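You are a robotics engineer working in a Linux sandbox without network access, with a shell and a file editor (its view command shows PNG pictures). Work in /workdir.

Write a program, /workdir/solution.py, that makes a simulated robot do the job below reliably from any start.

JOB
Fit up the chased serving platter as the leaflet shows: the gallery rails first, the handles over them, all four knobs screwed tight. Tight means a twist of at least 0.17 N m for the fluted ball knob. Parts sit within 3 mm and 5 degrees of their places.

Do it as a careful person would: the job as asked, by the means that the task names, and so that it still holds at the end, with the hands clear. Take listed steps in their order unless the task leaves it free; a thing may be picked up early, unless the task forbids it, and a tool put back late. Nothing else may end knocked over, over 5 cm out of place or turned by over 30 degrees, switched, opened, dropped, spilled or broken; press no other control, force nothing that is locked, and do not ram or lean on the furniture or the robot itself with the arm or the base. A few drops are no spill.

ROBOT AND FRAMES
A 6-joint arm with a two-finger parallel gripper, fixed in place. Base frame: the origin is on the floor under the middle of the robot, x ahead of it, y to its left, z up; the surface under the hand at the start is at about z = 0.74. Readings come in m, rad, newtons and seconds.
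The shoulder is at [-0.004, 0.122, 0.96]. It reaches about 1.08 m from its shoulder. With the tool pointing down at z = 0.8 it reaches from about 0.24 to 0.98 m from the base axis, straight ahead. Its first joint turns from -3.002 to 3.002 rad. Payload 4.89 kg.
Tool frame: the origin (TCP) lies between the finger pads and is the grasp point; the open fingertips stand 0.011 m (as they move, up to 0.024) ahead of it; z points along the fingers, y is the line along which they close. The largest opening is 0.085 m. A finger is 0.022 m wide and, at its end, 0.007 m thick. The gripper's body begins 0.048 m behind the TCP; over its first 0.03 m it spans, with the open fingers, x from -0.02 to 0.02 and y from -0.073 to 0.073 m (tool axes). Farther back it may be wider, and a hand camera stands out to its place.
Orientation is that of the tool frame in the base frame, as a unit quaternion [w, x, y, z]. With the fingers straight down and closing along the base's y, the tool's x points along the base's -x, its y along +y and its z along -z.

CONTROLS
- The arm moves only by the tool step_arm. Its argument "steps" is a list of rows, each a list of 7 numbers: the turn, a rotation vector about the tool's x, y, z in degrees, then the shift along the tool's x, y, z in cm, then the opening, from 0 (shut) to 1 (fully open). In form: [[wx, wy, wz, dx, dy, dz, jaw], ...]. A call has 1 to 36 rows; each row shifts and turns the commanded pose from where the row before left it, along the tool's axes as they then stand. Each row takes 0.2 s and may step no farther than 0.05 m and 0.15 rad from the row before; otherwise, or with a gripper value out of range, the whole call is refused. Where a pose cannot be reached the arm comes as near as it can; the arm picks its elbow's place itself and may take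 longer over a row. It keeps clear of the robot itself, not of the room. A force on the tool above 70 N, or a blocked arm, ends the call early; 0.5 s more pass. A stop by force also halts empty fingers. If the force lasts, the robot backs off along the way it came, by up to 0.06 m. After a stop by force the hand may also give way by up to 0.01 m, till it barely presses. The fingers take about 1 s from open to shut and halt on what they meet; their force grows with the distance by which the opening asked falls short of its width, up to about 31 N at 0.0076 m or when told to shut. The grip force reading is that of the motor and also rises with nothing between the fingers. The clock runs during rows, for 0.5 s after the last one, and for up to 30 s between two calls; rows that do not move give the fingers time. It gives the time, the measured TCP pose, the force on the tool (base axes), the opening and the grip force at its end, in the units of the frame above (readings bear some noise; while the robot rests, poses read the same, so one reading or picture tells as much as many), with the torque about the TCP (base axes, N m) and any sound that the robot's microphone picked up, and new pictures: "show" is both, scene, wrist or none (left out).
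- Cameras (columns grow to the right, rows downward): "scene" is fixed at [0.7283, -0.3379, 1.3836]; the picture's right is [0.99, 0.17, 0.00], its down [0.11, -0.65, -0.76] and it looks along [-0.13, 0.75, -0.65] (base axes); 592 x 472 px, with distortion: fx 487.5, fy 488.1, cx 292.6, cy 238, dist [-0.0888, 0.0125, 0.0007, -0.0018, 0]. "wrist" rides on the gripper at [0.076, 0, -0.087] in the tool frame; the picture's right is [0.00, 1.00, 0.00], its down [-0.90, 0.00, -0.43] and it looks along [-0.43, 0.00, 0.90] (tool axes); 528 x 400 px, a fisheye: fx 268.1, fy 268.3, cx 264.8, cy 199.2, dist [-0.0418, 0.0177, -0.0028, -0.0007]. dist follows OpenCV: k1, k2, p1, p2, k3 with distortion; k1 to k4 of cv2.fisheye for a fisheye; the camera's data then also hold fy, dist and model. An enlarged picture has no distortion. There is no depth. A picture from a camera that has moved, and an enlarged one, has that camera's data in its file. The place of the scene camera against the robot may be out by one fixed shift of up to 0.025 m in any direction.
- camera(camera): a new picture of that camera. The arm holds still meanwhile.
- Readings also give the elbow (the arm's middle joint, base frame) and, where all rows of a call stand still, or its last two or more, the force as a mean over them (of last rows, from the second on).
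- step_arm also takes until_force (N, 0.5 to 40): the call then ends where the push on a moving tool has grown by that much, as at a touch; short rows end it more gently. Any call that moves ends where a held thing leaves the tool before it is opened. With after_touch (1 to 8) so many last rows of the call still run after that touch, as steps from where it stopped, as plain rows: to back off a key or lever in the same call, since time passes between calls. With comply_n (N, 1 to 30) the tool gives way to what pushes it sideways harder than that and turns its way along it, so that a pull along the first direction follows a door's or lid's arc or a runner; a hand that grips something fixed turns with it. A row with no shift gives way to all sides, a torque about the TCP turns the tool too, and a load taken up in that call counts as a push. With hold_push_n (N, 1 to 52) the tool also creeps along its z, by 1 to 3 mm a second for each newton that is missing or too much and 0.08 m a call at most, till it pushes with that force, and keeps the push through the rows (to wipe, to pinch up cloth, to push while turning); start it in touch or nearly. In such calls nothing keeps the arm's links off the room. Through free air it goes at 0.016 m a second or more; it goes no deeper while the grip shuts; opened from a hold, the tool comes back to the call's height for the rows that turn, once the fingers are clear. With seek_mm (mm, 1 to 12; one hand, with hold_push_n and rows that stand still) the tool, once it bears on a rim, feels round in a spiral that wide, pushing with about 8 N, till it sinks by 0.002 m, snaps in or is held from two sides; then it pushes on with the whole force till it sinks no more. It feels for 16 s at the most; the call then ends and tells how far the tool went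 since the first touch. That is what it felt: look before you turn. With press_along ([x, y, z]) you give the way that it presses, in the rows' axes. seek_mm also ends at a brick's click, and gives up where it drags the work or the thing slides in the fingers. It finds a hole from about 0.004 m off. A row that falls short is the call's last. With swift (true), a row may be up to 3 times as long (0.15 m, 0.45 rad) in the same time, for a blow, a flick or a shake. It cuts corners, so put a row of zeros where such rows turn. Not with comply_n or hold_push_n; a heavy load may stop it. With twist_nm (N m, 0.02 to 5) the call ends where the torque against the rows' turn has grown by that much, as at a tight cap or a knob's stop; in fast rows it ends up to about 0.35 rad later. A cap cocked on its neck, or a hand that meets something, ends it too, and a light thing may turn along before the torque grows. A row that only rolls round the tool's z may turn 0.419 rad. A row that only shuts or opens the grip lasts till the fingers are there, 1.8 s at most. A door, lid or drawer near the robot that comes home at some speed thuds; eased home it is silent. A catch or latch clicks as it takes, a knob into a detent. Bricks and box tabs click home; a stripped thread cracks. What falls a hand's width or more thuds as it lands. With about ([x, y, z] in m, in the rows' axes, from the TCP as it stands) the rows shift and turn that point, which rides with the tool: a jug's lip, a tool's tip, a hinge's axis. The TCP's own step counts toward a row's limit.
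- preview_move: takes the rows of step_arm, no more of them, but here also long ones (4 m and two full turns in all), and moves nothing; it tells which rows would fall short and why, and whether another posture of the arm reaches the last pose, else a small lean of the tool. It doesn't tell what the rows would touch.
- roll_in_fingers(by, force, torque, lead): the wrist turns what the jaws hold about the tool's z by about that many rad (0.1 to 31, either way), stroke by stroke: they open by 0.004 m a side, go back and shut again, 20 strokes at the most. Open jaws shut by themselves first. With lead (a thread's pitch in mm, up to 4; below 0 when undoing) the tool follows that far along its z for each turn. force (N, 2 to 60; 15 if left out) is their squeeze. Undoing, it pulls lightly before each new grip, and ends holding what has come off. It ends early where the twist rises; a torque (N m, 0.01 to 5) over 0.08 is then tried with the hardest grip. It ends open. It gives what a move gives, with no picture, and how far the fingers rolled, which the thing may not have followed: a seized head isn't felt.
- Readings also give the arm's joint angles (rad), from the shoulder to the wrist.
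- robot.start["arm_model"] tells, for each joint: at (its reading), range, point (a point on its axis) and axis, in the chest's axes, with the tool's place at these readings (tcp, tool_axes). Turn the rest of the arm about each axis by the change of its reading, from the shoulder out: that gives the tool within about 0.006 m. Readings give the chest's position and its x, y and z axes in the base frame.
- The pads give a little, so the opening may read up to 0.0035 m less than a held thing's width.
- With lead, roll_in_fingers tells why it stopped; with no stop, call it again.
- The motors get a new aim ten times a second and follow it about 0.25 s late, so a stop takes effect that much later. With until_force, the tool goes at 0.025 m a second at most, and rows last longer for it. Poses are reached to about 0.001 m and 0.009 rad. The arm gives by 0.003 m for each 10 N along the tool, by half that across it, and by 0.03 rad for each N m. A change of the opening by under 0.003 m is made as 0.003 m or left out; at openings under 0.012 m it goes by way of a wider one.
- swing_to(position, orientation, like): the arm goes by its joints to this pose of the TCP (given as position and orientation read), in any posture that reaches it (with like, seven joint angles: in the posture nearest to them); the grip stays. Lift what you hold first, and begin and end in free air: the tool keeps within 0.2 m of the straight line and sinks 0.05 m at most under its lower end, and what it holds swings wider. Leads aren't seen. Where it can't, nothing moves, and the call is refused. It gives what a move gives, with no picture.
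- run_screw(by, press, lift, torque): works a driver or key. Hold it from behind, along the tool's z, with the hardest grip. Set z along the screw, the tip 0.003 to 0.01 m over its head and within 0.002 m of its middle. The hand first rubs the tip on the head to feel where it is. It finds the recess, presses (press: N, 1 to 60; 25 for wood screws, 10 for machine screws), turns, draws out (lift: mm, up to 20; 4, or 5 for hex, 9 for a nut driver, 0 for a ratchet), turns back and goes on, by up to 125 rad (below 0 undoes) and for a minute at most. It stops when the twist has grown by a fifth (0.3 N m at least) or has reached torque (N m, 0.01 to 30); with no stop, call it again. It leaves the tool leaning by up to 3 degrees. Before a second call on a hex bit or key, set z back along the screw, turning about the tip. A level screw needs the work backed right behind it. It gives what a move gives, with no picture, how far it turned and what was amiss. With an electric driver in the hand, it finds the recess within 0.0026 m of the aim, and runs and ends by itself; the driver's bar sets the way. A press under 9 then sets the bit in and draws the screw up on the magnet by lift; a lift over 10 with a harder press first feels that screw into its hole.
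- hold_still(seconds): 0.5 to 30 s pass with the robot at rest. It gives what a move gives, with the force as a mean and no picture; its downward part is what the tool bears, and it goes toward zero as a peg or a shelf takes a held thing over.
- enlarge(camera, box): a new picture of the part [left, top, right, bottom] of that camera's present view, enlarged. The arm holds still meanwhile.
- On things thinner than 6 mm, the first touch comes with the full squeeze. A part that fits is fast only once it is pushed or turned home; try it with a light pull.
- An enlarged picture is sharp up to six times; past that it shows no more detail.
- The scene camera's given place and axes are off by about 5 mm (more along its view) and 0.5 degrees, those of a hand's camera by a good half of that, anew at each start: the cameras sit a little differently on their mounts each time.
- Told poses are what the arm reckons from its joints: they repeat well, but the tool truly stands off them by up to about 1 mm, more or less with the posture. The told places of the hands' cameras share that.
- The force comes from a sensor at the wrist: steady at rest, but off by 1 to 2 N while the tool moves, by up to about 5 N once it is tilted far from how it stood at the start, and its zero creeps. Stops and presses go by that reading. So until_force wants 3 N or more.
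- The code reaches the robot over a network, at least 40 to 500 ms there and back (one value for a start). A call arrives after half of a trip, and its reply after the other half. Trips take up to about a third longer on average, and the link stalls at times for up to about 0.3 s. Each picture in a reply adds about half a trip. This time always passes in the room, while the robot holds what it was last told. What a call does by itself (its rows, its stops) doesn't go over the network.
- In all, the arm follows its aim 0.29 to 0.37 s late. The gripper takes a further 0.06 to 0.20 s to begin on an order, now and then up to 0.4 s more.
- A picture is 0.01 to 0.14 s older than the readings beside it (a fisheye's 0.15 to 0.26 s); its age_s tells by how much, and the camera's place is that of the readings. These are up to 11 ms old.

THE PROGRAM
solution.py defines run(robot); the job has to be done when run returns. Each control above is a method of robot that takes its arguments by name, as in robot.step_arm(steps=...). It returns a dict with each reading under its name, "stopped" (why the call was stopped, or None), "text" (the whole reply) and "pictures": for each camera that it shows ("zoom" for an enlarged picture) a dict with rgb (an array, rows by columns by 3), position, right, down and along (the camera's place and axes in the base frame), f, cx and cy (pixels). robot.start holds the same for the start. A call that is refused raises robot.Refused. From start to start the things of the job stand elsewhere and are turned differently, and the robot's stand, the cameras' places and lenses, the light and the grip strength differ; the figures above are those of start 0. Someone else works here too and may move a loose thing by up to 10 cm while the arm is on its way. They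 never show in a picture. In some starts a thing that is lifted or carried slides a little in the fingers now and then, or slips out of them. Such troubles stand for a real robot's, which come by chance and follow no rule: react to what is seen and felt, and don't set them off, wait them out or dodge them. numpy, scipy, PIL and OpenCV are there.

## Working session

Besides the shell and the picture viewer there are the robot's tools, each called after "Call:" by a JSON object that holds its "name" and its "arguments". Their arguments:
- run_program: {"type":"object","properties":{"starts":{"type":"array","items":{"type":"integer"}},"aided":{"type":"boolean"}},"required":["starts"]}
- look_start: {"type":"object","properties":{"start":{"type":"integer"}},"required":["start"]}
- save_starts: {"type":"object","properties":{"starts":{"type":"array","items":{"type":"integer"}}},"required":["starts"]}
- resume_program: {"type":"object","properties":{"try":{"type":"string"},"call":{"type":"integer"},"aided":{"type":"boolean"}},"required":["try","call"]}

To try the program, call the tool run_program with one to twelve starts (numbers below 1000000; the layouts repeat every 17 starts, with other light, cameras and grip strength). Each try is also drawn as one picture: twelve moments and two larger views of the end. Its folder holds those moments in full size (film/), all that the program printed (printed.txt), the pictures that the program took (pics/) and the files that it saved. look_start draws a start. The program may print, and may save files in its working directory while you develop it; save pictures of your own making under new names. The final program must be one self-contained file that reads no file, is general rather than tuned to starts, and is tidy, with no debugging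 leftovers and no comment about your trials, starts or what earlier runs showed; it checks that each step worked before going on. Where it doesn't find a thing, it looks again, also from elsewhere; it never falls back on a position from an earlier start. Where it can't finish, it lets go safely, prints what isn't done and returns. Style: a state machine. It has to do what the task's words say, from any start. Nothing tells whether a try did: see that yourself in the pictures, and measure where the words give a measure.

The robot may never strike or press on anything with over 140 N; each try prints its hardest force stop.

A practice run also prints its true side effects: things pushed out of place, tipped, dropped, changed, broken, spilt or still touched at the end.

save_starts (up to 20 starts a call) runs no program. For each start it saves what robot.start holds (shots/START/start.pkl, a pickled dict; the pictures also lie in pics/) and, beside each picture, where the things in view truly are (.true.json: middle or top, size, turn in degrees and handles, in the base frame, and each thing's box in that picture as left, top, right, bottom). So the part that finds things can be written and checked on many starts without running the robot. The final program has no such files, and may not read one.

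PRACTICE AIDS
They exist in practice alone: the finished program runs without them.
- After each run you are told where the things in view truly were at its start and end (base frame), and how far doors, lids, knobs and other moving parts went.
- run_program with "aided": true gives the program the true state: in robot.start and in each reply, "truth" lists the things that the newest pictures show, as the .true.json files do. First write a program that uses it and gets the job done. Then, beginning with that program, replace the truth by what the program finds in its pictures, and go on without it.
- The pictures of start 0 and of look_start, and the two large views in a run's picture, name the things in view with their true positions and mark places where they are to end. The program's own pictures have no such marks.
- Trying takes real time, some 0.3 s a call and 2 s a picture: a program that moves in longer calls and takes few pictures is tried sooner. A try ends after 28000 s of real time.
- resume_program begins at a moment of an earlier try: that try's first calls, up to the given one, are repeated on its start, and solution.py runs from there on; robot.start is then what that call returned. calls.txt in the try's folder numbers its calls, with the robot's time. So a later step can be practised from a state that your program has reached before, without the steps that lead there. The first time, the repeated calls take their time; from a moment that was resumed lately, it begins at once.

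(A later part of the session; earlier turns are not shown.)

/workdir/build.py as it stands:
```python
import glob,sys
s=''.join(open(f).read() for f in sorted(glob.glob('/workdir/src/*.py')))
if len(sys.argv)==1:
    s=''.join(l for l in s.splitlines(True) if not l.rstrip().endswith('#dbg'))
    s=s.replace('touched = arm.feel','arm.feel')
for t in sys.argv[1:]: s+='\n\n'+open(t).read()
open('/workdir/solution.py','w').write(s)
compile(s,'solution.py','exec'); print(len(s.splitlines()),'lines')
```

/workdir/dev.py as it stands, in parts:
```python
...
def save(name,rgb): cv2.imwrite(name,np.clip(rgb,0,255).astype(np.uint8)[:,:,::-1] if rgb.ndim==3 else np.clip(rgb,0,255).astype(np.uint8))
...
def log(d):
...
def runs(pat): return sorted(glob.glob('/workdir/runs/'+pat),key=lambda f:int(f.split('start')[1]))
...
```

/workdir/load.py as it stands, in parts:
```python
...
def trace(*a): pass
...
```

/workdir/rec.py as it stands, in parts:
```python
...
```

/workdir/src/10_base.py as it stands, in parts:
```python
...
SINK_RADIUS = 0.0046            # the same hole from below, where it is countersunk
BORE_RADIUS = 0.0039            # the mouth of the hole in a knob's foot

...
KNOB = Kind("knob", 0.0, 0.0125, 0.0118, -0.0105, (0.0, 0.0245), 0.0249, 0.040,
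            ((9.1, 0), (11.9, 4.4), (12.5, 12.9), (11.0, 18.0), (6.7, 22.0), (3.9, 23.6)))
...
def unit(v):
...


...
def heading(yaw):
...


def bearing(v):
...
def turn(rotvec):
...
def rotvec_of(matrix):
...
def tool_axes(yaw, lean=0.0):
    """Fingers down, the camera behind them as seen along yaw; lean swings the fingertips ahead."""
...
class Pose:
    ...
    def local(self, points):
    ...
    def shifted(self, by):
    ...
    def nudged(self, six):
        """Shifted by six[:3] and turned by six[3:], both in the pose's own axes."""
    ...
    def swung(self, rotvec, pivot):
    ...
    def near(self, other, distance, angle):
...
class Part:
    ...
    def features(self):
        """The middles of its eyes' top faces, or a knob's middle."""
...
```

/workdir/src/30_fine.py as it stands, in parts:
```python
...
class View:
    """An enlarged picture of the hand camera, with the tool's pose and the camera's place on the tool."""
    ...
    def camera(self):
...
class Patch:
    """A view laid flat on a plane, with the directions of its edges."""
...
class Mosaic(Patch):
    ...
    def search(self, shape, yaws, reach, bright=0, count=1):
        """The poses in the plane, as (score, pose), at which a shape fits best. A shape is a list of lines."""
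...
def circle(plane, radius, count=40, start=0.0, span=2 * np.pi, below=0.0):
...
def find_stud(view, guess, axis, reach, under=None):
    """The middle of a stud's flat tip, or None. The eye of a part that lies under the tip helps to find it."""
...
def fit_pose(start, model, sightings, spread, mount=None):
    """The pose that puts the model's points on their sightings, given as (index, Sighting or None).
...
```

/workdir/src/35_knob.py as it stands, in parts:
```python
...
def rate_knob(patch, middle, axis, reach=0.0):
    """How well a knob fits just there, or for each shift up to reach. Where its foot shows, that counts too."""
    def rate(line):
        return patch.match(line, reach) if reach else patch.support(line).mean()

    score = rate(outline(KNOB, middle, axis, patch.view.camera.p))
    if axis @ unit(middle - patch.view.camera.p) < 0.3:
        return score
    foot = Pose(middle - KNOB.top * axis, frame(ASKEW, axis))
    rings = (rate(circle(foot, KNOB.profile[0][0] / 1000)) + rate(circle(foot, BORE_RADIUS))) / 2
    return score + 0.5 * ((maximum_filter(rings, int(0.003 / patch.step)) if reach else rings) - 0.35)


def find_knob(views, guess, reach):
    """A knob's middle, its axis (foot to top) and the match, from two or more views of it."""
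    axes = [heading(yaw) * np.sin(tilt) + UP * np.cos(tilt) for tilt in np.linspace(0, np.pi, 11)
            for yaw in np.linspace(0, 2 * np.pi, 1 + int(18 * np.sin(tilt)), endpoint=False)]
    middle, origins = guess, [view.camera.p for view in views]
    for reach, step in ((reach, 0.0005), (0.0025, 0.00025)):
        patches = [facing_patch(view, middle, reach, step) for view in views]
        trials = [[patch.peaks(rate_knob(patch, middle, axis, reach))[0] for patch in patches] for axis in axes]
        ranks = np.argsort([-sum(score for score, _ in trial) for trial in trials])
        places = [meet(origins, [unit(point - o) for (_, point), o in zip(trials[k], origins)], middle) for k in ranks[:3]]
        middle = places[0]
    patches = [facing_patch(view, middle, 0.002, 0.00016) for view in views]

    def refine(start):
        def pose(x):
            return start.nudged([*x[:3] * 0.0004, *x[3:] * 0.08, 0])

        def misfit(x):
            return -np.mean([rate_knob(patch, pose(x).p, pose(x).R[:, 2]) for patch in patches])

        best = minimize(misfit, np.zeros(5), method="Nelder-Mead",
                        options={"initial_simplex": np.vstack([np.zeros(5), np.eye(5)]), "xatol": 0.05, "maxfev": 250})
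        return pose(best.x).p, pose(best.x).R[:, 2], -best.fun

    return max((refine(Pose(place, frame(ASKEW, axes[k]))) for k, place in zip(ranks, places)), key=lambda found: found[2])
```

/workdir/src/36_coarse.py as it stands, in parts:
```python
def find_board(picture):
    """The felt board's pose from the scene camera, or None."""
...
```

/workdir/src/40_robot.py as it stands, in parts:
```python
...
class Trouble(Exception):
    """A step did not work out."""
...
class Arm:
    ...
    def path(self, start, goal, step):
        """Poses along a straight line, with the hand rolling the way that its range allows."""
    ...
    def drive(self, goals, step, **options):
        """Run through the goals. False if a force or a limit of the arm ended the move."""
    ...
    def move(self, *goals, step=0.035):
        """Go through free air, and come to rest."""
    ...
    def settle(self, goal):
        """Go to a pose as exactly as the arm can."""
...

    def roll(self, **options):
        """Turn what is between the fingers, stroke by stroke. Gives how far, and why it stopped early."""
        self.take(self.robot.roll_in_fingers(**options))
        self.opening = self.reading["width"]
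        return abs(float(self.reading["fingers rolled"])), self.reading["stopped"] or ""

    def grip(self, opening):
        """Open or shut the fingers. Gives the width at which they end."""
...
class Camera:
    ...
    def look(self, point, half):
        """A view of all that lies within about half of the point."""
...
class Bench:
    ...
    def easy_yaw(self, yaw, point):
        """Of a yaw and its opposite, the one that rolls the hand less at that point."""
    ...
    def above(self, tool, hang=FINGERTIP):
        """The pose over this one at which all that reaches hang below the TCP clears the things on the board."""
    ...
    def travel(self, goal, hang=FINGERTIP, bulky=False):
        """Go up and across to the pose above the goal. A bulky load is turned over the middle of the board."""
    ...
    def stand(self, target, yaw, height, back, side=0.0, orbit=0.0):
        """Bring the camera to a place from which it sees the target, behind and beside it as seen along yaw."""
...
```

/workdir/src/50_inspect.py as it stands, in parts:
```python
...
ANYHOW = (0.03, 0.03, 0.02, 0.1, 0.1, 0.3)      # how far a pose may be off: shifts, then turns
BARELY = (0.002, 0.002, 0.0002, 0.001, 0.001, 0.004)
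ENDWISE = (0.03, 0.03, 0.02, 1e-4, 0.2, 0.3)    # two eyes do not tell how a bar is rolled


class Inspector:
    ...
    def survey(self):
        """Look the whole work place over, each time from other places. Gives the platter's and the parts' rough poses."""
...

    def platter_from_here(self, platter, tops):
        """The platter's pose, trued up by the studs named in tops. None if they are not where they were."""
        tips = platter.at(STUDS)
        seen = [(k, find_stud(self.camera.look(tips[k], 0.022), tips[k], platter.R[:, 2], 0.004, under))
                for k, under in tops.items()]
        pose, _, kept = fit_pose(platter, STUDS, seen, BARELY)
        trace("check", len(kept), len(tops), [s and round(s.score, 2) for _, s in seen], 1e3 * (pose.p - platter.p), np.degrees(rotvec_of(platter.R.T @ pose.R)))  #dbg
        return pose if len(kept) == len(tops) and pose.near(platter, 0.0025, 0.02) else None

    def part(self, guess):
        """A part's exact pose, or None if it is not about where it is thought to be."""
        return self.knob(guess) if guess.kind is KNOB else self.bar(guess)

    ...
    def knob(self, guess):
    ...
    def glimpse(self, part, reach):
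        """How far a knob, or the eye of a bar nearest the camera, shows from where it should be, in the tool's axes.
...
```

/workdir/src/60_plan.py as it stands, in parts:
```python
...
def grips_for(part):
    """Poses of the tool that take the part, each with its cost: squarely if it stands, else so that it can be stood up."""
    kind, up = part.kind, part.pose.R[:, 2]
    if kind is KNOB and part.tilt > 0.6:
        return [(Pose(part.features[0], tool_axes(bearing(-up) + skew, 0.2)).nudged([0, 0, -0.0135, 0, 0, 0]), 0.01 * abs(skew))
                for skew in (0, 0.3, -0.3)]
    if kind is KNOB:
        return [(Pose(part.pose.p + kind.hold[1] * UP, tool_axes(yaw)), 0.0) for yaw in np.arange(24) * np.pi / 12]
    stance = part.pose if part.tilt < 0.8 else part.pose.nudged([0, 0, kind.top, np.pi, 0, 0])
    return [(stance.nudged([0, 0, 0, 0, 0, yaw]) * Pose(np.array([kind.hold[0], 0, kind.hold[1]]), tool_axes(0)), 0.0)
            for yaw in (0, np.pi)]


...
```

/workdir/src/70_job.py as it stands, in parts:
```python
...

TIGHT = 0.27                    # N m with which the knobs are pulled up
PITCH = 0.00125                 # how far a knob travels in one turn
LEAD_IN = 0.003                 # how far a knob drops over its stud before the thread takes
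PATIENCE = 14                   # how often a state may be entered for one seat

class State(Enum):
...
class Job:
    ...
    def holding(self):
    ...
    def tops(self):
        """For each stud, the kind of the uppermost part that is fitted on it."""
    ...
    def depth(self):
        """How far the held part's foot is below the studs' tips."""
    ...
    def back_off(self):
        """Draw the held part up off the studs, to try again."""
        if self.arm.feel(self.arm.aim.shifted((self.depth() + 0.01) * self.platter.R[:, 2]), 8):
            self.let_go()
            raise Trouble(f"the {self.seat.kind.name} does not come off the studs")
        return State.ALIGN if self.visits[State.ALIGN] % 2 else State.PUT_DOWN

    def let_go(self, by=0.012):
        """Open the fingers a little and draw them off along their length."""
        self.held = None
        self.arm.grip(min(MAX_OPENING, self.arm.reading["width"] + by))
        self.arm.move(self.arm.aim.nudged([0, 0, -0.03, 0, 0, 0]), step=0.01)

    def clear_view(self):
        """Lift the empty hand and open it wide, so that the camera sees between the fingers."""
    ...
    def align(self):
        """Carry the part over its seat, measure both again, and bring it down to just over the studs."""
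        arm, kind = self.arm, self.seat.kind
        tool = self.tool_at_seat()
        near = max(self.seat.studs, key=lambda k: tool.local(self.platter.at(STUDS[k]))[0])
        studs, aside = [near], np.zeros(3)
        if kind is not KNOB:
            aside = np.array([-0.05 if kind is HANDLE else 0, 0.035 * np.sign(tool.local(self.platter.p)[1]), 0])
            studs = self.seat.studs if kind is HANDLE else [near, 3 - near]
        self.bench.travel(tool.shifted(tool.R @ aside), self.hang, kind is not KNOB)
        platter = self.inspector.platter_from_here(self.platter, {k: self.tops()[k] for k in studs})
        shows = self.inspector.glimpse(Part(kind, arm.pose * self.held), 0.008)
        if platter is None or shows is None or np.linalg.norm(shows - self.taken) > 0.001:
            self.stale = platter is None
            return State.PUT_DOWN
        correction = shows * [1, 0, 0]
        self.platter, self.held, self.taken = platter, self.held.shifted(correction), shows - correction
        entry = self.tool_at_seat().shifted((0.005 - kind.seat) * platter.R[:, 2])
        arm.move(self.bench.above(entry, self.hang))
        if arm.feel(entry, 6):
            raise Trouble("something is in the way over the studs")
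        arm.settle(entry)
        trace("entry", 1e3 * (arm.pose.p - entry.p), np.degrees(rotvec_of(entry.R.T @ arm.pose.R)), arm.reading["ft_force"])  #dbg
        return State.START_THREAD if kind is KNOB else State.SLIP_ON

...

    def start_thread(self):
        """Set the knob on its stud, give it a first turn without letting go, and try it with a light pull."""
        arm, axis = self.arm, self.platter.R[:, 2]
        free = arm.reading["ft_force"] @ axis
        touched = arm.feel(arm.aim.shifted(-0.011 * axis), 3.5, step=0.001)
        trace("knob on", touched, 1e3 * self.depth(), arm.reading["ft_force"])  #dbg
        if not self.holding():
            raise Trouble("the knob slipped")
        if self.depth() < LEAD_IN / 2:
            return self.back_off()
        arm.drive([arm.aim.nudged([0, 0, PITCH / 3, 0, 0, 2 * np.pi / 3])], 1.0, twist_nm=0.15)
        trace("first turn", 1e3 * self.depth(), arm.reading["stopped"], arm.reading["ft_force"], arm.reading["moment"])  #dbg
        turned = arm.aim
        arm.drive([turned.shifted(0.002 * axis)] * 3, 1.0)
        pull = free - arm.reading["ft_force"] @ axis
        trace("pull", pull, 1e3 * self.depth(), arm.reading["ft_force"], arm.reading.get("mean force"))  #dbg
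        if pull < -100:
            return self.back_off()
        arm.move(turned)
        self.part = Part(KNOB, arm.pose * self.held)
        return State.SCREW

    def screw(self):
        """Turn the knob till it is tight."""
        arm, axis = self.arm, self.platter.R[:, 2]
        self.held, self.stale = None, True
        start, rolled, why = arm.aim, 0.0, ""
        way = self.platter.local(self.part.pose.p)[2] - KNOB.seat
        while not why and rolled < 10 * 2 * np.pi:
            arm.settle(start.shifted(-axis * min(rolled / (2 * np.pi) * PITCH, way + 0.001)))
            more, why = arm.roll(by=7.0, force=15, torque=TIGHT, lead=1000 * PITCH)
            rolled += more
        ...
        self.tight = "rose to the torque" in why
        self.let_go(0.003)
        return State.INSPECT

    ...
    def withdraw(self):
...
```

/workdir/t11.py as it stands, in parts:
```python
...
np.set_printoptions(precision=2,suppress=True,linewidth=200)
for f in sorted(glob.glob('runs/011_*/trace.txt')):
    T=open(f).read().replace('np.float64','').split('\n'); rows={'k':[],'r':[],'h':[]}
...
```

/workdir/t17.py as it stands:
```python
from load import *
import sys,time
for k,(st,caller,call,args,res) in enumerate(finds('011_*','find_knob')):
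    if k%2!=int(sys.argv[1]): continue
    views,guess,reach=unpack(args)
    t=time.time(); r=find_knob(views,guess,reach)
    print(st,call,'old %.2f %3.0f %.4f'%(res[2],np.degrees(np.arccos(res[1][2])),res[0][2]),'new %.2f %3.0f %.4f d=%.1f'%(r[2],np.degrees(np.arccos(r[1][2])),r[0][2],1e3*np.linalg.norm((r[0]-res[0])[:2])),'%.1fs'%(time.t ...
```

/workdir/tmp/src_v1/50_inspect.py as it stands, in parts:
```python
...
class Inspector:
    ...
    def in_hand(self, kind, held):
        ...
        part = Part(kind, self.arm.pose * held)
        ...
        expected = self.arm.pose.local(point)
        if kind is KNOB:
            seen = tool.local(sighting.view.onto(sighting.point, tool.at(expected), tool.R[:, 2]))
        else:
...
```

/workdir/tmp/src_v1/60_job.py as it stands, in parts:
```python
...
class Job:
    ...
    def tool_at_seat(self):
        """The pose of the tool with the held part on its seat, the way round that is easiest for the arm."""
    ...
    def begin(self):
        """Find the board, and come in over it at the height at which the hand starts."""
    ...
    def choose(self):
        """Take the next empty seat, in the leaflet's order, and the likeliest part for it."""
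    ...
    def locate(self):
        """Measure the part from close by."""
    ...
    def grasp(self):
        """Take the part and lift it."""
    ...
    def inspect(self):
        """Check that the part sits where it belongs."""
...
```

View /workdir/tmp/a.png

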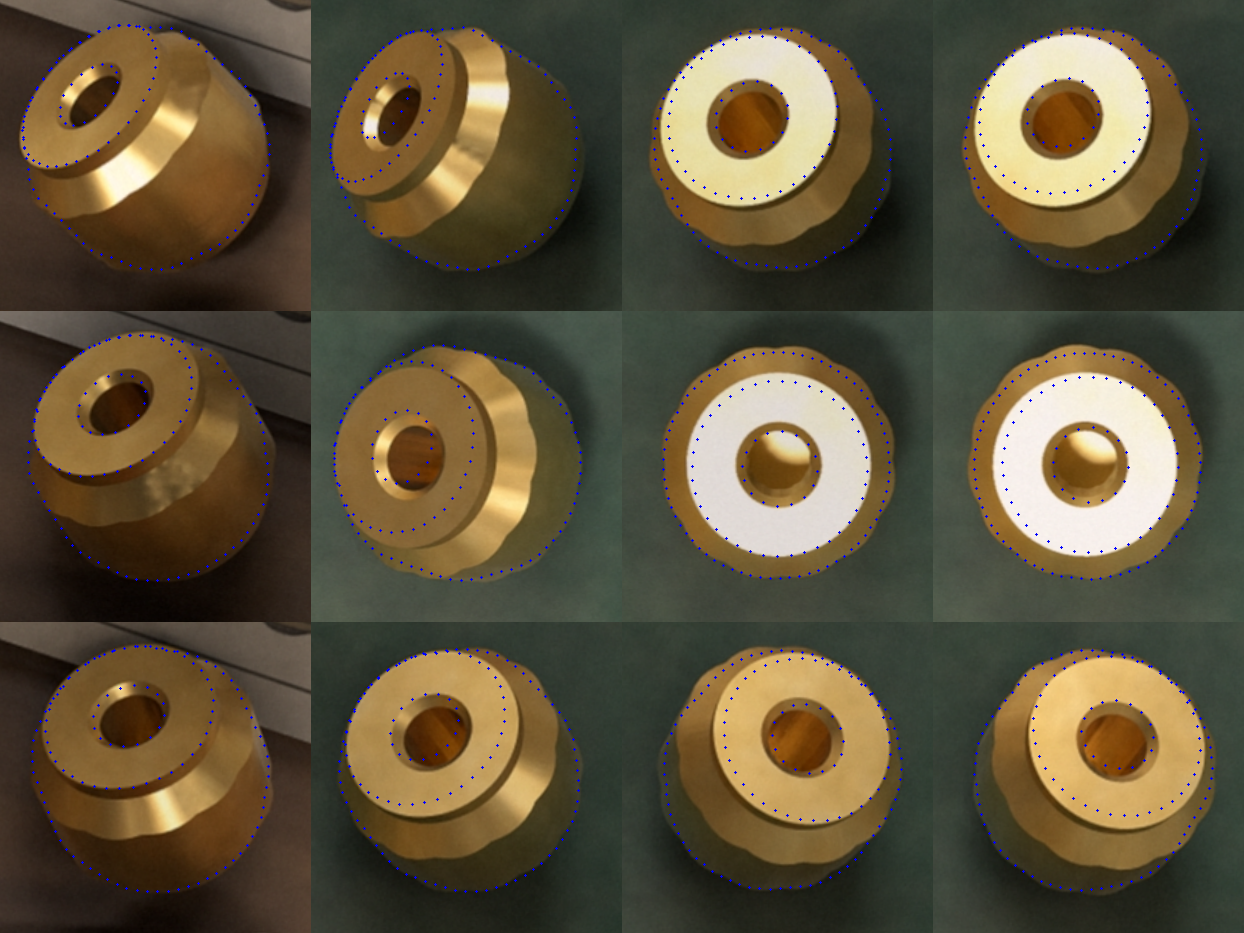

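```bash
cd /workdir && python3 - <<'EOF'
s=open('src/10_base.py').read()
s=s.replace("BORE_RADIUS = 0.0039            # the mouth of the hole in a knob's foot","FOOT_RINGS = (0.0095, 0.00435)  # the rim of a knob's foot, and the mouth of its hole")
open('src/10_base.py','w').write(s)
s=open('src/35_knob.py').read()
s=s.replace("rings = (rate(circle(foot, KNOB.profile[0][0] / 1000)) + rate(circle(foot, BORE_RADIUS))) / 2","rings = sum(rate(circle(foot, radius)) for radius in FOOT_RINGS) / 2")
s=s.replace("score + 0.5 * (","score + 0.7 * (").replace("else rings) - 0.35)","else rings) - 0.3)")
s=s.replace("ranks = np.argsort([-sum(score for score, _ in trial) for trial in trials])","ranks = [*np.argsort([-sum(score for score, _ in trial) for trial in trials])[:3], 0]").replace("for k in ranks[:3]]","for k in ranks]")
open('src/35_knob.py','w').write(s)
EOF
(OMP_NUM_THREADS=1 python3 t17.py 0 > tmp/o0 & OMP_NUM_THREADS=1 python3 t17.py 1 > tmp/o1; wait); sort -n -k1 -k2 tmp/o0 tmp/o1 | awk '($5>9||$9>9||$11!~/d=0.[0-3]/)'; cat tmp/o0 tmp/o1 | wc -l
```

```text
51 358 old 0.57  85 0.7530 new 0.57  85 0.7530 d=0.0 1.3s
52 558 old 0.54  32 0.7552 new 0.73 148 0.7521 d=1.6 1.2s
52 576 old 0.59  38 0.7650 new 0.74 148 0.7618 d=1.8 1.5s
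52 594 old 0.61   5 0.7653 new 0.76 179 0.7622 d=0.1 1.2s
52 621 old 0.62   6 0.7649 new 0.79 179 0.7618 d=0.2 1.3s
52 656 old 0.60   4 0.7643 new 0.66 178 0.7615 d=0.4 1.6s
52 691 old 0.63   7 0.7652 new 0.71 178 0.7621 d=0.4 1.6s
52 726 old 0.62   5 0.7649 new 0.73 178 0.7619 d=0.4 1.4s
52 761 old 0.57   6 0.7640 new 0.64 180 0.7617 d=0.6 1.6s
52 783 old 0.62   6 0.7650 new 0.71 179 0.7619 d=0.3 1.4s
52 810 old 0.58   4 0.7648 new 0.67 179 0.7621 d=0.2 1.4s
53 367 old 0.52  84 0.7542 new 0.51  84 0.7544 d=0.0 1.3s
55 390 old 0.61  12 0.7613 new 0.61   8 0.7612 d=0.0 1.4s
56 353 old 0.54  15 0.7600 new 0.54  18 0.7600 d=0.1 1.1s
63 393 old 0.61   9 0.7524 new 0.61  10 0.7521 d=0.1 1.3s
64 422 old 0.58  86 0.7546 new 0.58  87 0.7546 d=0.0 1.2s
82
```

```bash
cd /workdir && python3 - <<'EOF'
s=open('src/40_robot.py').read()
s=s.replace('''    def roll(self, **options):''','''    def nudge(self, by):
        """Shift the tool a little and let it rest. Gives the force on it then."""
        if not self.drive([self.aim.shifted(by)] * 4, 1.0):
            raise Trouble(self.reading["stopped"] or "the arm fell short of its goal")
        return np.array(self.reading["mean force"])

    def roll(self, **options):''')
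open('src/40_robot.py','w').write(s)

s=open('src/50_inspect.py').read()
a=s.index("    def platter_from_here"); b=s.index("    def part(self, guess)")
s=s[:a]+'''    def studs_from_here(self, platter, tops):
        """Sightings of the studs named in tops, from where the hand is."""
        tips = platter.at(STUDS)
        return [(k, find_stud(self.camera.look(tips[k], 0.022), tips[k], platter.R[:, 2], 0.0045, under))
                for k, under in tops.items()]

'''+s[b:]
s=s.replace("BARELY = (0.002, 0.002, 0.0002, 0.001, 0.001, 0.004)\n","BARELY = (0.002, 0.002, 0.0002, 0.001, 0.001, 0.004)\nUNTURNED = (0.002, 0.002, 0.002, 1e-4, 1e-4, 1e-4)\n")
open('src/50_inspect.py','w').write(s)

s=open('src/70_job.py').read()
a=s.index("        studs, aside = [near]"); b=s.index("        correction = shows")
s=s[:a]+'''        inward = 0.035 * np.sign(tool.local(self.platter.p)[1])
        studs, asides, spread = {RAIL: ([near, 3 - near], [(0, inward, 0)], BARELY),
                                 HANDLE: (self.seat.studs, [(-0.05, inward, 0)], BARELY),
                                 KNOB: ([near], [(0, -0.05, 0), (0, 0.05, 0)], UNTURNED)}[kind]
        seen = []
        for aside in asides:
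            self.bench.travel(Pose(tool.at(aside), tool.R), self.hang, kind is not KNOB)
            seen += self.inspector.studs_from_here(self.platter, {k: self.tops()[k] for k in studs})
        platter, _, kept = fit_pose(self.platter, STUDS, seen, spread)
        trace("check", len(kept), [s and round(s.score, 2) for _, s in seen], 1e3 * (platter.p - self.platter.p), np.degrees(rotvec_of(self.platter.R.T @ platter.R)))  #dbg
        self.stale = not kept or not platter.near(self.platter, 0.004, 0.02)
        shows = self.inspector.glimpse(Part(kind, arm.pose * self.held), 0.008)
        if self.stale or shows is None or np.linalg.norm(shows - self.taken) > 0.001:
            return State.PUT_DOWN
'''+s[b:]
a=s.index("    def start_thread"); b=s.index("    def screw")
s=s[:a]+'''    def start_thread(self):
        """Set the knob on its stud and give it a first turn. It is let go only if it then holds against a light pull."""
        arm, axis, entry = self.arm, self.platter.R[:, 2], self.arm.aim
        for x, y in ((0, 0), (1, 0), (-1, 0), (0, 1), (0, -1)):
            arm.settle(entry.nudged([0.0025 * x, 0.0025 * y, 0, 0, 0, 0]))
            free = arm.nudge(0 * axis)
            self.feel_for_stud(free)
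            trace("knob on", (x, y), 1e3 * self.depth(), 1e3 * entry.local(arm.pose.p)[:2], 1e3 * self.held.p[:2], 1e3 * self.taken[:2])  #dbg
            if self.depth() > 0.002:
                arm.drive([arm.aim.swung(-2.0 * axis, arm.aim.at(self.held.p)).shifted(-PITCH / 3 * axis)], 1.0, twist_nm=0.15)
                trace("first turn", 1e3 * self.depth(), arm.reading["stopped"], arm.reading["ft_force"], arm.reading["moment"])  #dbg
            while self.depth() > -0.001:
                pull = (free - arm.nudge(0.001 * axis)) @ axis
                trace("  pull", pull, 1e3 * self.depth())  #dbg
                if pull > 1.4:
                    arm.nudge(-0.001 * axis)
                    self.part = Part(KNOB, arm.pose * self.held)
                    return State.SCREW
            arm.move(arm.aim.shifted(0.004 * axis))
        return self.back_off()

'''+s[b:]
s=s.replace('''    def let_go(self''','''    def feel_for_stud(self, free):
        """Lower the held knob bit by bit. Its countersink pushes it toward the stud, so go with any sideways push."""
        axis = self.platter.R[:, 2]
        step, drift = -0.004 * axis, 0 * axis
        for _ in range(16):
            push = self.arm.nudge(step) - free
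            borne = push @ axis
            across = push - borne * axis
            trace("  feel", 1e3 * self.depth(), push @ self.arm.pose.R)  #dbg
            if not self.holding():
                raise Trouble("the knob slipped")
            if borne > 1 and np.linalg.norm(across) > 0.3 + 0.08 * borne and unit(across) @ drift > -0.3:
                drift = unit(across)
                step = 0.001 * drift
            elif borne < 3.5 and self.depth() < 0.006:
                step = -0.001 * axis
            else:
                return

    def let_go(self''')
s=s.replace('''        return State.ALIGN if self.visits[State.ALIGN] % 2 else State.PUT_DOWN
''','''        self.stale = self.seat.kind is KNOB or self.visits[State.ALIGN] % 2 == 0
        return State.PUT_DOWN if self.stale else State.ALIGN
''')
s=s.replace("LEAD_IN = 0.003                 # how far a knob drops over its stud before the thread takes\n","")
s=s.replace("TIGHT = 0.27 ","TIGHT = 0.25 ")
open('src/70_job.py','w').write(s)

s=open('src/60_plan.py').read()
a=s.index("        return [(Pose(part.features[0]"); b=s.index("    if kind is KNOB:\n")
s=s[:a]+'''        skews = [skew for skew in np.arange(-10, 11) * 0.3 if abs(skew) * np.sin(max(part.tilt, np.pi / 2)) < 0.31]
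        return [(Pose(part.features[0], tool_axes(bearing(-up) + skew, 0.2)).nudged([0, 0, -0.0135, 0, 0, 0]),
                 0.01 * abs(skew) * np.sin(part.tilt)) for skew in skews]
'''+s[b:]
open('src/60_plan.py','w').write(s)
EOF
sed -n 1,30p src/60_plan.py
```

```text
# ---------------------------------------------------------------- planning grips and resting places

@dataclass
class Grip:
    tool: Pose
    opening: float
    square: bool                # whether the part then lies in the fingers as it has to for fitting


def grips_for(part):
    """Poses of the tool that take the part, each with its cost: squarely if it stands, else so that it can be stood up."""
    kind, up = part.kind, part.pose.R[:, 2]
    if kind is KNOB and part.tilt > 0.6:
        skews = [skew for skew in np.arange(-10, 11) * 0.3 if abs(skew) * np.sin(max(part.tilt, np.pi / 2)) < 0.31]
        return [(Pose(part.features[0], tool_axes(bearing(-up) + skew, 0.2)).nudged([0, 0, -0.0135, 0, 0, 0]),
                 0.01 * abs(skew) * np.sin(part.tilt)) for skew in skews]
    if kind is KNOB:
        return [(Pose(part.pose.p + kind.hold[1] * UP, tool_axes(yaw)), 0.0) for yaw in np.arange(24) * np.pi / 12]
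    stance = part.pose if part.tilt < 0.8 else part.pose.nudged([0, 0, kind.top, np.pi, 0, 0])
    return [(stance.nudged([0, 0, 0, 0, 0, yaw]) * Pose(np.array([kind.hold[0], 0, kind.hold[1]]), tool_axes(0)), 0.0)
            for yaw in (0, np.pi)]


def plan_grip(bench, part, obstacles):
    """The grip that takes the part with the most room, the least lean and the least roll."""
    on_felt = part.points()[:, 2].min() > bench.board.p[2] - 0.004
    if not on_felt:
        obstacles = np.vstack([obstacles] + [bench.board.at(line) for inset in (0, 0.02, 0.04)
```

```bash
cd /workdir && cat > exp2.py <<'EOF'
class Job(Job):
    def run(s):
        s.begin(); s.survey(); s.inspect(); arm=s.arm
        rng=np.random.default_rng(int(1e4*abs(s.bench.board.p[0])))
        for k in (2,0,4):
            try:
                s.seat=s.seats[k]
                if s.choose() is not State.LOCATE or s.locate() is not State.GRASP or s.grasp() not in (State.ALIGN,State.PUT_DOWN): trace('no',k); continue
                t=s.tool_at_seat(); a=s.bench.above(arm.aim,s.hang); P=arm.path(a,s.bench.above(t,s.hang),0.02)
                arm.move(a,P[int(rng.uniform(0,0.8)*len(P))]); s.held=None; arm.grip(0.05); trace('dropped',k,arm.pose.p,arm.reading['text'][-150:])
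            except Trouble as e: trace('trouble',e)
        s.clear_view(); n=len(s.robot.log); trace('survey',n)
        s.inspector.surveys=0; s.inspector.survey(); trace('survey2',len(s.robot.log)); s.inspector.survey()
        T={}
        for e in s.robot.log[n:]:
            for t in e[2].get('truth') or []: T[(t['name'],tuple(np.round(t['centre'],2)))]=t
        for t in T.values():
            if t['tilt']>10:
                trace(len(s.robot.log),t)
                if 'knob' in t['name']: s.inspector.knob(Part(KNOB,Pose(np.array(t['centre'])-0.012*UP,np.eye(3)))); continue
                kind=RAIL if 'rail' in t['name'] else HANDLE
                m=np.array(t['centre']); yaw=s.bench.easy_yaw(np.radians(t['yaw'])+(kind is HANDLE)*np.pi/2,m)
                for side in (0.05,-0.05):
                    if s.bench.stand(m,yaw,0.12+0.6*kind.span,kind.span/2-0.03,side):
                        for e in (-1,0,1): s.inspector.camera.look(m+e*kind.span/2*heading(yaw),0.03 if kind is RAIL else 0.05)
        s.withdraw()
EOF
python3 build.py exp2.py rec.py
```

```text
1451 lines
```

Call:
{"name": "run_program", "arguments": {"starts": [54,57,58,60,65,62,63,56], "aided": true}}

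```text
start 54: the program ran to its end; ended at 301 s after 174 calls; force stops 0; side effects: none; picture: runs/013_start54/film.png
truly, at the start (base frame, m): chased serving platter middle [0.674, 0.364, 0.775], turned -47.0 degrees; pierced gallery rail middle [0.526, 0.492, 0.759], turned 43.0 degrees; arched scroll handle middle [0.481, 0.539, 0.775], turned -47.0 degrees; pierced gallery rail middle [0.768, 0.106, 0.759], turned -163.0 degrees; arched scroll handle middle [0.6, 0.212, 0.775], turned 74.0 degrees; fluted ball knob middle [0.303, 0.617, 0.752], turned 39.0 degrees; fluted ball knob middle [0.419, 0.625, 0.762], turned 53.0 degrees; fluted ball knob middle [0.817, -0.008, 0.762], turned 23.0 degrees; fluted ball knob middle [0.858, 0.052, 0.762], turned -103.0 degrees
truly, at the end (base frame, m): chased serving platter middle [0.674, 0.364, 0.775], turned -47.0 degrees; pierced gallery rail middle [0.526, 0.492, 0.759], turned 43.0 degrees; arched scroll handle middle [0.481, 0.539, 0.775], turned -47.0 degrees; pierced gallery rail middle [0.676, 0.256, 0.766], turned 165.0 degrees; arched scroll handle middle [0.61, 0.246, 0.757], turned -55.0 degrees; fluted ball knob middle [0.303, 0.617, 0.752], turned 39.0 degrees; fluted ball knob middle [0.419, 0.625, 0.762], turned 53.0 degrees; fluted ball knob middle [0.817, -0.008, 0.762], turned 23.0 degrees; fluted ball knob middle [0.729, 0.203, 0.762], turned -140.0 degrees; green felt board middle [0.659, 0.35, 0.745], turned -47.0 degrees

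start 57: the program ran to its end; ended at 242 s after 163 calls; force stops 0; side effects: none; picture: runs/013_start57/film.png
truly, at the start (base frame, m): chased serving platter middle [0.631, 0.375, 0.77], turned -131.0 degrees; pierced gallery rail middle [0.415, 0.302, 0.759], turned -37.0 degrees; arched scroll handle middle [0.396, 0.499, 0.775], turned 53.0 degrees; pierced gallery rail middle [0.751, 0.146, 0.759], turned 47.0 degrees; arched scroll handle middle [0.833, 0.08, 0.775], turned 140.0 degrees; fluted ball knob middle [0.301, 0.422, 0.762], turned -65.0 degrees; fluted ball knob middle [0.424, 0.6, 0.762], turned 104.0 degrees; fluted ball knob middle [0.938, 0.154, 0.762], turned -92.0 degrees; fluted ball knob middle [0.748, 0.248, 0.762], turned 40.0 degrees; green felt board middle [0.608, 0.279, 0.745], turned -43.0 degrees
truly, at the end (base frame, m): chased serving platter middle [0.631, 0.375, 0.77], turned -131.0 degrees; pierced gallery rail middle [0.498, 0.384, 0.763], turned 9.0 degrees; arched scroll handle middle [0.396, 0.499, 0.775], turned 53.0 degrees; pierced gallery rail middle [0.751, 0.146, 0.759], turned 47.0 degrees; arched scroll handle middle [0.774, 0.1, 0.763], turned -45.0 degrees; fluted ball knob middle [0.301, 0.422, 0.762], turned -65.0 degrees; fluted ball knob middle [0.424, 0.6, 0.762], turned 104.0 degrees; fluted ball knob middle [0.938, 0.154, 0.762], turned -92.0 degrees; fluted ball knob middle [0.66, 0.492, 0.767], turned 33.0 degrees; green felt board middle [0.608, 0.279, 0.745], turned -43.0 degrees

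start 58: the program ran to its end; ended at 280 s after 161 calls; force stops 0; side effects: none; picture: runs/013_start58/film.png
truly, at the start (base frame, m): chased serving platter middle [0.608, 0.451, 0.775], turned -104.0 degrees; pierced gallery rail middle [0.43, 0.533, 0.759], turned 49.0 degrees; arched scroll handle middle [0.381, 0.575, 0.775], turned -41.0 degrees; pierced gallery rail middle [0.725, 0.278, 0.759], turned 49.0 degrees; arched scroll handle middle [0.916, 0.23, 0.775], turned -38.0 degrees; fluted ball knob middle [0.251, 0.526, 0.762], turned -20.0 degrees; fluted ball knob middle [0.415, 0.678, 0.762], turned -118.0 degrees; fluted ball knob middle [0.792, 0.109, 0.762], turned -112.0 degrees; fluted ball knob middle [0.773, 0.246, 0.762], turned 61.0 degrees; green felt board middle [0.578, 0.405, 0.745], turned -41.0 degrees
truly, at the end (base frame, m): chased serving platter middle [0.608, 0.451, 0.775], turned -104.0 degrees; pierced gallery rail middle [0.43, 0.533, 0.759], turned 49.0 degrees; arched scroll handle middle [0.469, 0.456, 0.759], turned 121.0 degrees; pierced gallery rail middle [0.695, 0.318, 0.759], turned 65.0 degrees; arched scroll handle middle [0.916, 0.23, 0.775], turned -38.0 degrees; fluted ball knob middle [0.251, 0.526, 0.762], turned -20.0 degrees; fluted ball knob middle [0.415, 0.678, 0.762], turned -118.0 degrees; fluted ball knob middle [0.792, 0.109, 0.762], turned -112.0 degrees; fluted ball knob middle [0.768, 0.326, 0.762], turned 45.0 degrees; green felt board middle [0.578, 0.405, 0.745], turned -41.0 degrees

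start 60: the program ran to its end; ended at 231 s after 155 calls; force stops 0; side effects: none; picture: runs/013_start60/film.png
truly, at the start (base frame, m): chased serving platter middle [0.611, 0.495, 0.775], turned -47.0 degrees; pierced gallery rail middle [0.408, 0.583, 0.759], turned 49.0 degrees; arched scroll handle middle [0.41, 0.676, 0.775], turned 126.0 degrees; pierced gallery rail middle [0.73, 0.339, 0.759], turned 43.0 degrees; arched scroll handle middle [0.776, 0.185, 0.775], turned 26.0 degrees; fluted ball knob middle [0.427, 0.809, 0.762], turned -102.0 degrees; fluted ball knob middle [0.412, 0.754, 0.762], turned -47.0 degrees; fluted ball knob middle [0.664, 0.206, 0.762], turned 131.0 degrees; fluted ball knob middle [0.764, 0.317, 0.762], turned 69.0 degrees
truly, at the end (base frame, m): chased serving platter middle [0.611, 0.495, 0.775], turned -47.0 degrees; pierced gallery rail middle [0.507, 0.496, 0.773], turned -11.0 degrees; arched scroll handle middle [0.41, 0.676, 0.775], turned 126.0 degrees; pierced gallery rail middle [0.73, 0.339, 0.759], turned 43.0 degrees; arched scroll handle middle [0.739, 0.19, 0.758], turned -134.0 degrees; fluted ball knob middle [0.427, 0.809, 0.762], turned -102.0 degrees; fluted ball knob middle [0.412, 0.754, 0.762], turned -47.0 degrees; fluted ball knob middle [0.664, 0.206, 0.762], turned 131.0 degrees; fluted ball knob middle [0.75, 0.329, 0.762], turned 86.0 degrees; green felt board middle [0.597, 0.482, 0.745], turned -47.0 degrees; leaflet middle [0.775, 0.722, 0.873], turned -46.0 degrees

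start 65: the program ran to its end; ended at 240 s after 153 calls; force stops 0; side effects: none; picture: runs/013_start65/film.png
truly, at the start (base frame, m): chased serving platter middle [0.599, 0.513, 0.775], turned -134.0 degrees; pierced gallery rail middle [0.502, 0.657, 0.759], turned 45.0 degrees; arched scroll handle middle [0.325, 0.702, 0.775], turned 177.0 degrees; pierced gallery rail middle [0.518, 0.33, 0.759], turned 125.0 degrees; arched scroll handle middle [0.873, 0.31, 0.775], turned -55.0 degrees; fluted ball knob middle [0.426, 0.805, 0.762], turned -157.0 degrees; fluted ball knob middle [0.378, 0.517, 0.762], turned -19.0 degrees; fluted ball knob middle [0.621, 0.357, 0.762], turned -178.0 degrees; fluted ball knob middle [0.827, 0.183, 0.752], turned 113.0 degrees
truly, at the end (base frame, m): chased serving platter middle [0.599, 0.513, 0.775], turned -134.0 degrees; pierced gallery rail middle [0.518, 0.615, 0.759], turned 46.0 degrees; arched scroll handle middle [0.325, 0.702, 0.775], turned 177.0 degrees; pierced gallery rail middle [0.518, 0.33, 0.759], turned 125.0 degrees; arched scroll handle middle [0.759, 0.346, 0.775], turned -79.0 degrees; fluted ball knob middle [0.426, 0.805, 0.762], turned -157.0 degrees; fluted ball knob middle [0.537, 0.614, 0.763], turned 4.0 degrees; fluted ball knob middle [0.621, 0.357, 0.762], turned -178.0 degrees; fluted ball knob middle [0.827, 0.183, 0.752], turned 113.0 degrees; green felt board middle [0.574, 0.487, 0.745], turned -48.0 degrees

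start 62: the program ran to its end; ended at 258 s after 164 calls; force stops 0; side effects: none; picture: runs/013_start62/film.png
truly, at the start (base frame, m): chased serving platter middle [0.661, 0.513, 0.775], turned -48.0 degrees; pierced gallery rail middle [0.516, 0.645, 0.759], turned 42.0 degrees; arched scroll handle middle [0.445, 0.689, 0.775], turned -48.0 degrees; pierced gallery rail middle [0.777, 0.355, 0.759], turned 42.0 degrees; arched scroll handle middle [0.777, 0.293, 0.775], turned 138.0 degrees; fluted ball knob middle [0.463, 0.526, 0.762], turned 142.0 degrees; fluted ball knob middle [0.457, 0.829, 0.762], turned -35.0 degrees; fluted ball knob middle [0.883, 0.353, 0.762], turned 91.0 degrees; fluted ball knob middle [0.825, 0.512, 0.762], turned 114.0 degrees
truly, at the end (base frame, m): chased serving platter middle [0.661, 0.513, 0.775], turned -48.0 degrees; pierced gallery rail middle [0.516, 0.645, 0.759], turned 42.0 degrees; arched scroll handle middle [0.445, 0.689, 0.775], turned -48.0 degrees; pierced gallery rail middle [0.631, 0.438, 0.766], turned -34.0 degrees; arched scroll handle middle [0.794, 0.305, 0.759], turned -45.0 degrees; fluted ball knob middle [0.494, 0.541, 0.762], turned 147.0 degrees; fluted ball knob middle [0.457, 0.829, 0.762], turned -35.0 degrees; fluted ball knob middle [0.883, 0.353, 0.762], turned 91.0 degrees; fluted ball knob middle [0.825, 0.512, 0.762], turned 114.0 degrees; green felt board middle [0.646, 0.5, 0.745], turned -48.0 degrees

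start 63: the program ran to its end; ended at 284 s after 156 calls; force stops 0; side effects: none; picture: runs/013_start63/film.png
truly, at the start (base frame, m): chased serving platter middle [0.612, 0.515, 0.775], turned -23.0 degrees; pierced gallery rail middle [0.42, 0.598, 0.759], turned 45.0 degrees; arched scroll handle middle [0.344, 0.61, 0.775], turned 149.0 degrees; pierced gallery rail middle [0.546, 0.272, 0.759], turned -65.0 degrees; arched scroll handle middle [0.862, 0.348, 0.775], turned 104.0 degrees; fluted ball knob middle [0.433, 0.774, 0.762], turned -125.0 degrees; fluted ball knob middle [0.38, 0.483, 0.762], turned -126.0 degrees; fluted ball knob middle [0.797, 0.208, 0.762], turned -128.0 degrees; fluted ball knob middle [0.865, 0.211, 0.754], turned -70.0 degrees; green felt board middle [0.558, 0.46, 0.745], turned -45.0 degrees
truly, at the end (base frame, m): chased serving platter middle [0.612, 0.515, 0.775], turned -23.0 degrees; pierced gallery rail middle [0.468, 0.558, 0.772], turned 27.0 degrees; arched scroll handle middle [0.344, 0.61, 0.775], turned 149.0 degrees; pierced gallery rail middle [0.546, 0.272, 0.759], turned -65.0 degrees; arched scroll handle middle [0.816, 0.384, 0.757], turned 32.0 degrees; fluted ball knob middle [0.433, 0.774, 0.762], turned -125.0 degrees; fluted ball knob middle [0.38, 0.483, 0.762], turned -126.0 degrees; fluted ball knob middle [0.797, 0.208, 0.762], turned -128.0 degrees; fluted ball knob middle [0.865, 0.211, 0.754], turned -70.0 degrees; green felt board middle [0.558, 0.46, 0.745], turned -45.0 degrees

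start 56: the program ran to its end; ended at 233 s after 155 calls; force stops 0; side effects: none; picture: runs/013_start56/film.png
truly, at the start (base frame, m): chased serving platter middle [0.58, 0.332, 0.775], turned -8.0 degrees; pierced gallery rail middle [0.414, 0.449, 0.759], turned 46.0 degrees; arched scroll handle middle [0.367, 0.494, 0.775], turned -44.0 degrees; pierced gallery rail middle [0.692, 0.176, 0.759], turned 46.0 degrees; arched scroll handle middle [0.689, 0.052, 0.775], turned 175.0 degrees; fluted ball knob middle [0.234, 0.455, 0.762], turned -9.0 degrees; fluted ball knob middle [0.293, 0.57, 0.762], turned 158.0 degrees; fluted ball knob middle [0.835, 0.074, 0.762], turned 31.0 degrees; fluted ball knob middle [0.895, 0.139, 0.762], turned 152.0 degrees
truly, at the end (base frame, m): chased serving platter middle [0.579, 0.332, 0.775], turned -8.0 degrees; pierced gallery rail middle [0.414, 0.449, 0.759], turned 46.0 degrees; arched scroll handle middle [0.367, 0.494, 0.775], turned -44.0 degrees; pierced gallery rail middle [0.641, 0.212, 0.77], turned 21.0 degrees; arched scroll handle middle [0.751, 0.226, 0.759], turned 141.0 degrees; fluted ball knob middle [0.381, 0.343, 0.762], turned -46.0 degrees; fluted ball knob middle [0.293, 0.57, 0.762], turned 158.0 degrees; fluted ball knob middle [0.835, 0.074, 0.762], turned 31.0 degrees; fluted ball knob middle [0.895, 0.139, 0.762], turned 152.0 degrees; green felt board middle [0.553, 0.312, 0.745], turned -44.0 degrees
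```

```bash
cd /workdir && for d in runs/013_*; do echo "$d $(cat $d/printed.txt | head -5)"; grep -E "'name'|^no|^trouble" $d/trace.txt | sed "s/'name': //; s/'size.*'yaw'/yaw/" | cut -c1-150; done; python3 - <<'EOF'
from load import *
import re
tiles=[]
for d in runs('013_*'):
    L=log(d); T=open(d+'/trace.txt').read()
    a=int(re.search(r'survey (\d+)',T)[1]); b=int(re.search(r'survey2 (\d+)',T)[1])
    P=[p for n,k,r in L[a:b] for c,p in r['pictures'].items() if c=='zoom']
    V=[View.of(p,CAMERA) for p in P]
    board=find_board(L[0][2]['pictures']['scene']); pl=board.shifted(0.01*UP)
    pa=[Patch(v,pl,0.45,0.0015) for v in V]
    W=[p.seen*1.0/(np.linalg.norm((p.points-p.view.camera.p)[...,:2],axis=-1)+0.02)**8 for p in pa]
    im=sum(w[...,None]*p.rgb for w,p in zip(W,pa))/(sum(W)+1e-9)[...,None]
    im=np.clip(im[:,170:470].transpose(1,0,2),0,255).astype(np.uint8).copy(); cv2.putText(im,d[-2:],(3,20),0,0.7,(255,255,0),2); tiles.append(im)
save('tmp/a.png',np.vstack([np.hstack(tiles[i:i+2]) for i in range(0,8,2)]))
EOF
```

```text
runs/013_start54 
trouble stopped in row 6: the held thing left the tool; the commanded pose is now the measured one
146 {'pierced gallery rail', 'centre': [0.676, 0.256, 0.766], yaw: 165.0, 'tilt': 90, 'foot_top_z': [0.757, 0.775]}
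154 {'arched scroll handle', 'centre': [0.61, 0.246, 0.757], yaw: -55.0, 'tilt': 92, 'foot_top_z': [0.742, 0.773]}
162 {'fluted ball knob', 'centre': [0.303, 0.617, 0.752], yaw: 39.0, 'tilt': 90, 'foot_top_z': [0.738, 0.767]}
168 {'fluted ball knob', 'centre': [0.729, 0.203, 0.762], yaw: -140.0, 'tilt': 85, 'foot_top_z': [0.745, 0.779]}
runs/013_start56 
147 {'arched scroll handle', 'centre': [0.751, 0.226, 0.759], yaw: 141.0, 'tilt': 97, 'foot_top_z': [0.745, 0.773]}
runs/013_start57 
147 {'pierced gallery rail', 'centre': [0.498, 0.384, 0.763], yaw: 9.0, 'tilt': 91, 'foot_top_z': [0.75, 0.777]}
155 {'arched scroll handle', 'centre': [0.774, 0.1, 0.763], yaw: -45.0, 'tilt': 108, 'foot_top_z': [0.735, 0.792]}
runs/013_start58 
147 {'arched scroll handle', 'centre': [0.469, 0.456, 0.759], yaw: 121.0, 'tilt': 97, 'foot_top_z': [0.745, 0.773]}
155 {'fluted ball knob', 'centre': [0.768, 0.326, 0.762], yaw: 45.0, 'tilt': 85, 'foot_top_z': [0.745, 0.779]}
runs/013_start60 
147 {'arched scroll handle', 'centre': [0.739, 0.19, 0.758], yaw: -134.0, 'tilt': 96, 'foot_top_z': [0.744, 0.773]}
runs/013_start62 
148 {'pierced gallery rail', 'centre': [0.631, 0.438, 0.766], yaw: -34.0, 'tilt': 90, 'foot_top_z': [0.757, 0.775]}
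156 {'arched scroll handle', 'centre': [0.794, 0.305, 0.759], yaw: -45.0, 'tilt': 97, 'foot_top_z': [0.745, 0.773]}
runs/013_start63 
no 4
142 {'arched scroll handle', 'centre': [0.816, 0.384, 0.757], yaw: 32.0, 'tilt': 91, 'foot_top_z': [0.741, 0.773]}
150 {'fluted ball knob', 'centre': [0.865, 0.211, 0.754], yaw: -70.0, 'tilt': 15, 'foot_top_z': [0.738, 0.769]}
runs/013_start65 
147 {'fluted ball knob', 'centre': [0.537, 0.614, 0.763], yaw: 4.0, 'tilt': 66, 'foot_top_z': [0.744, 0.783]}
```

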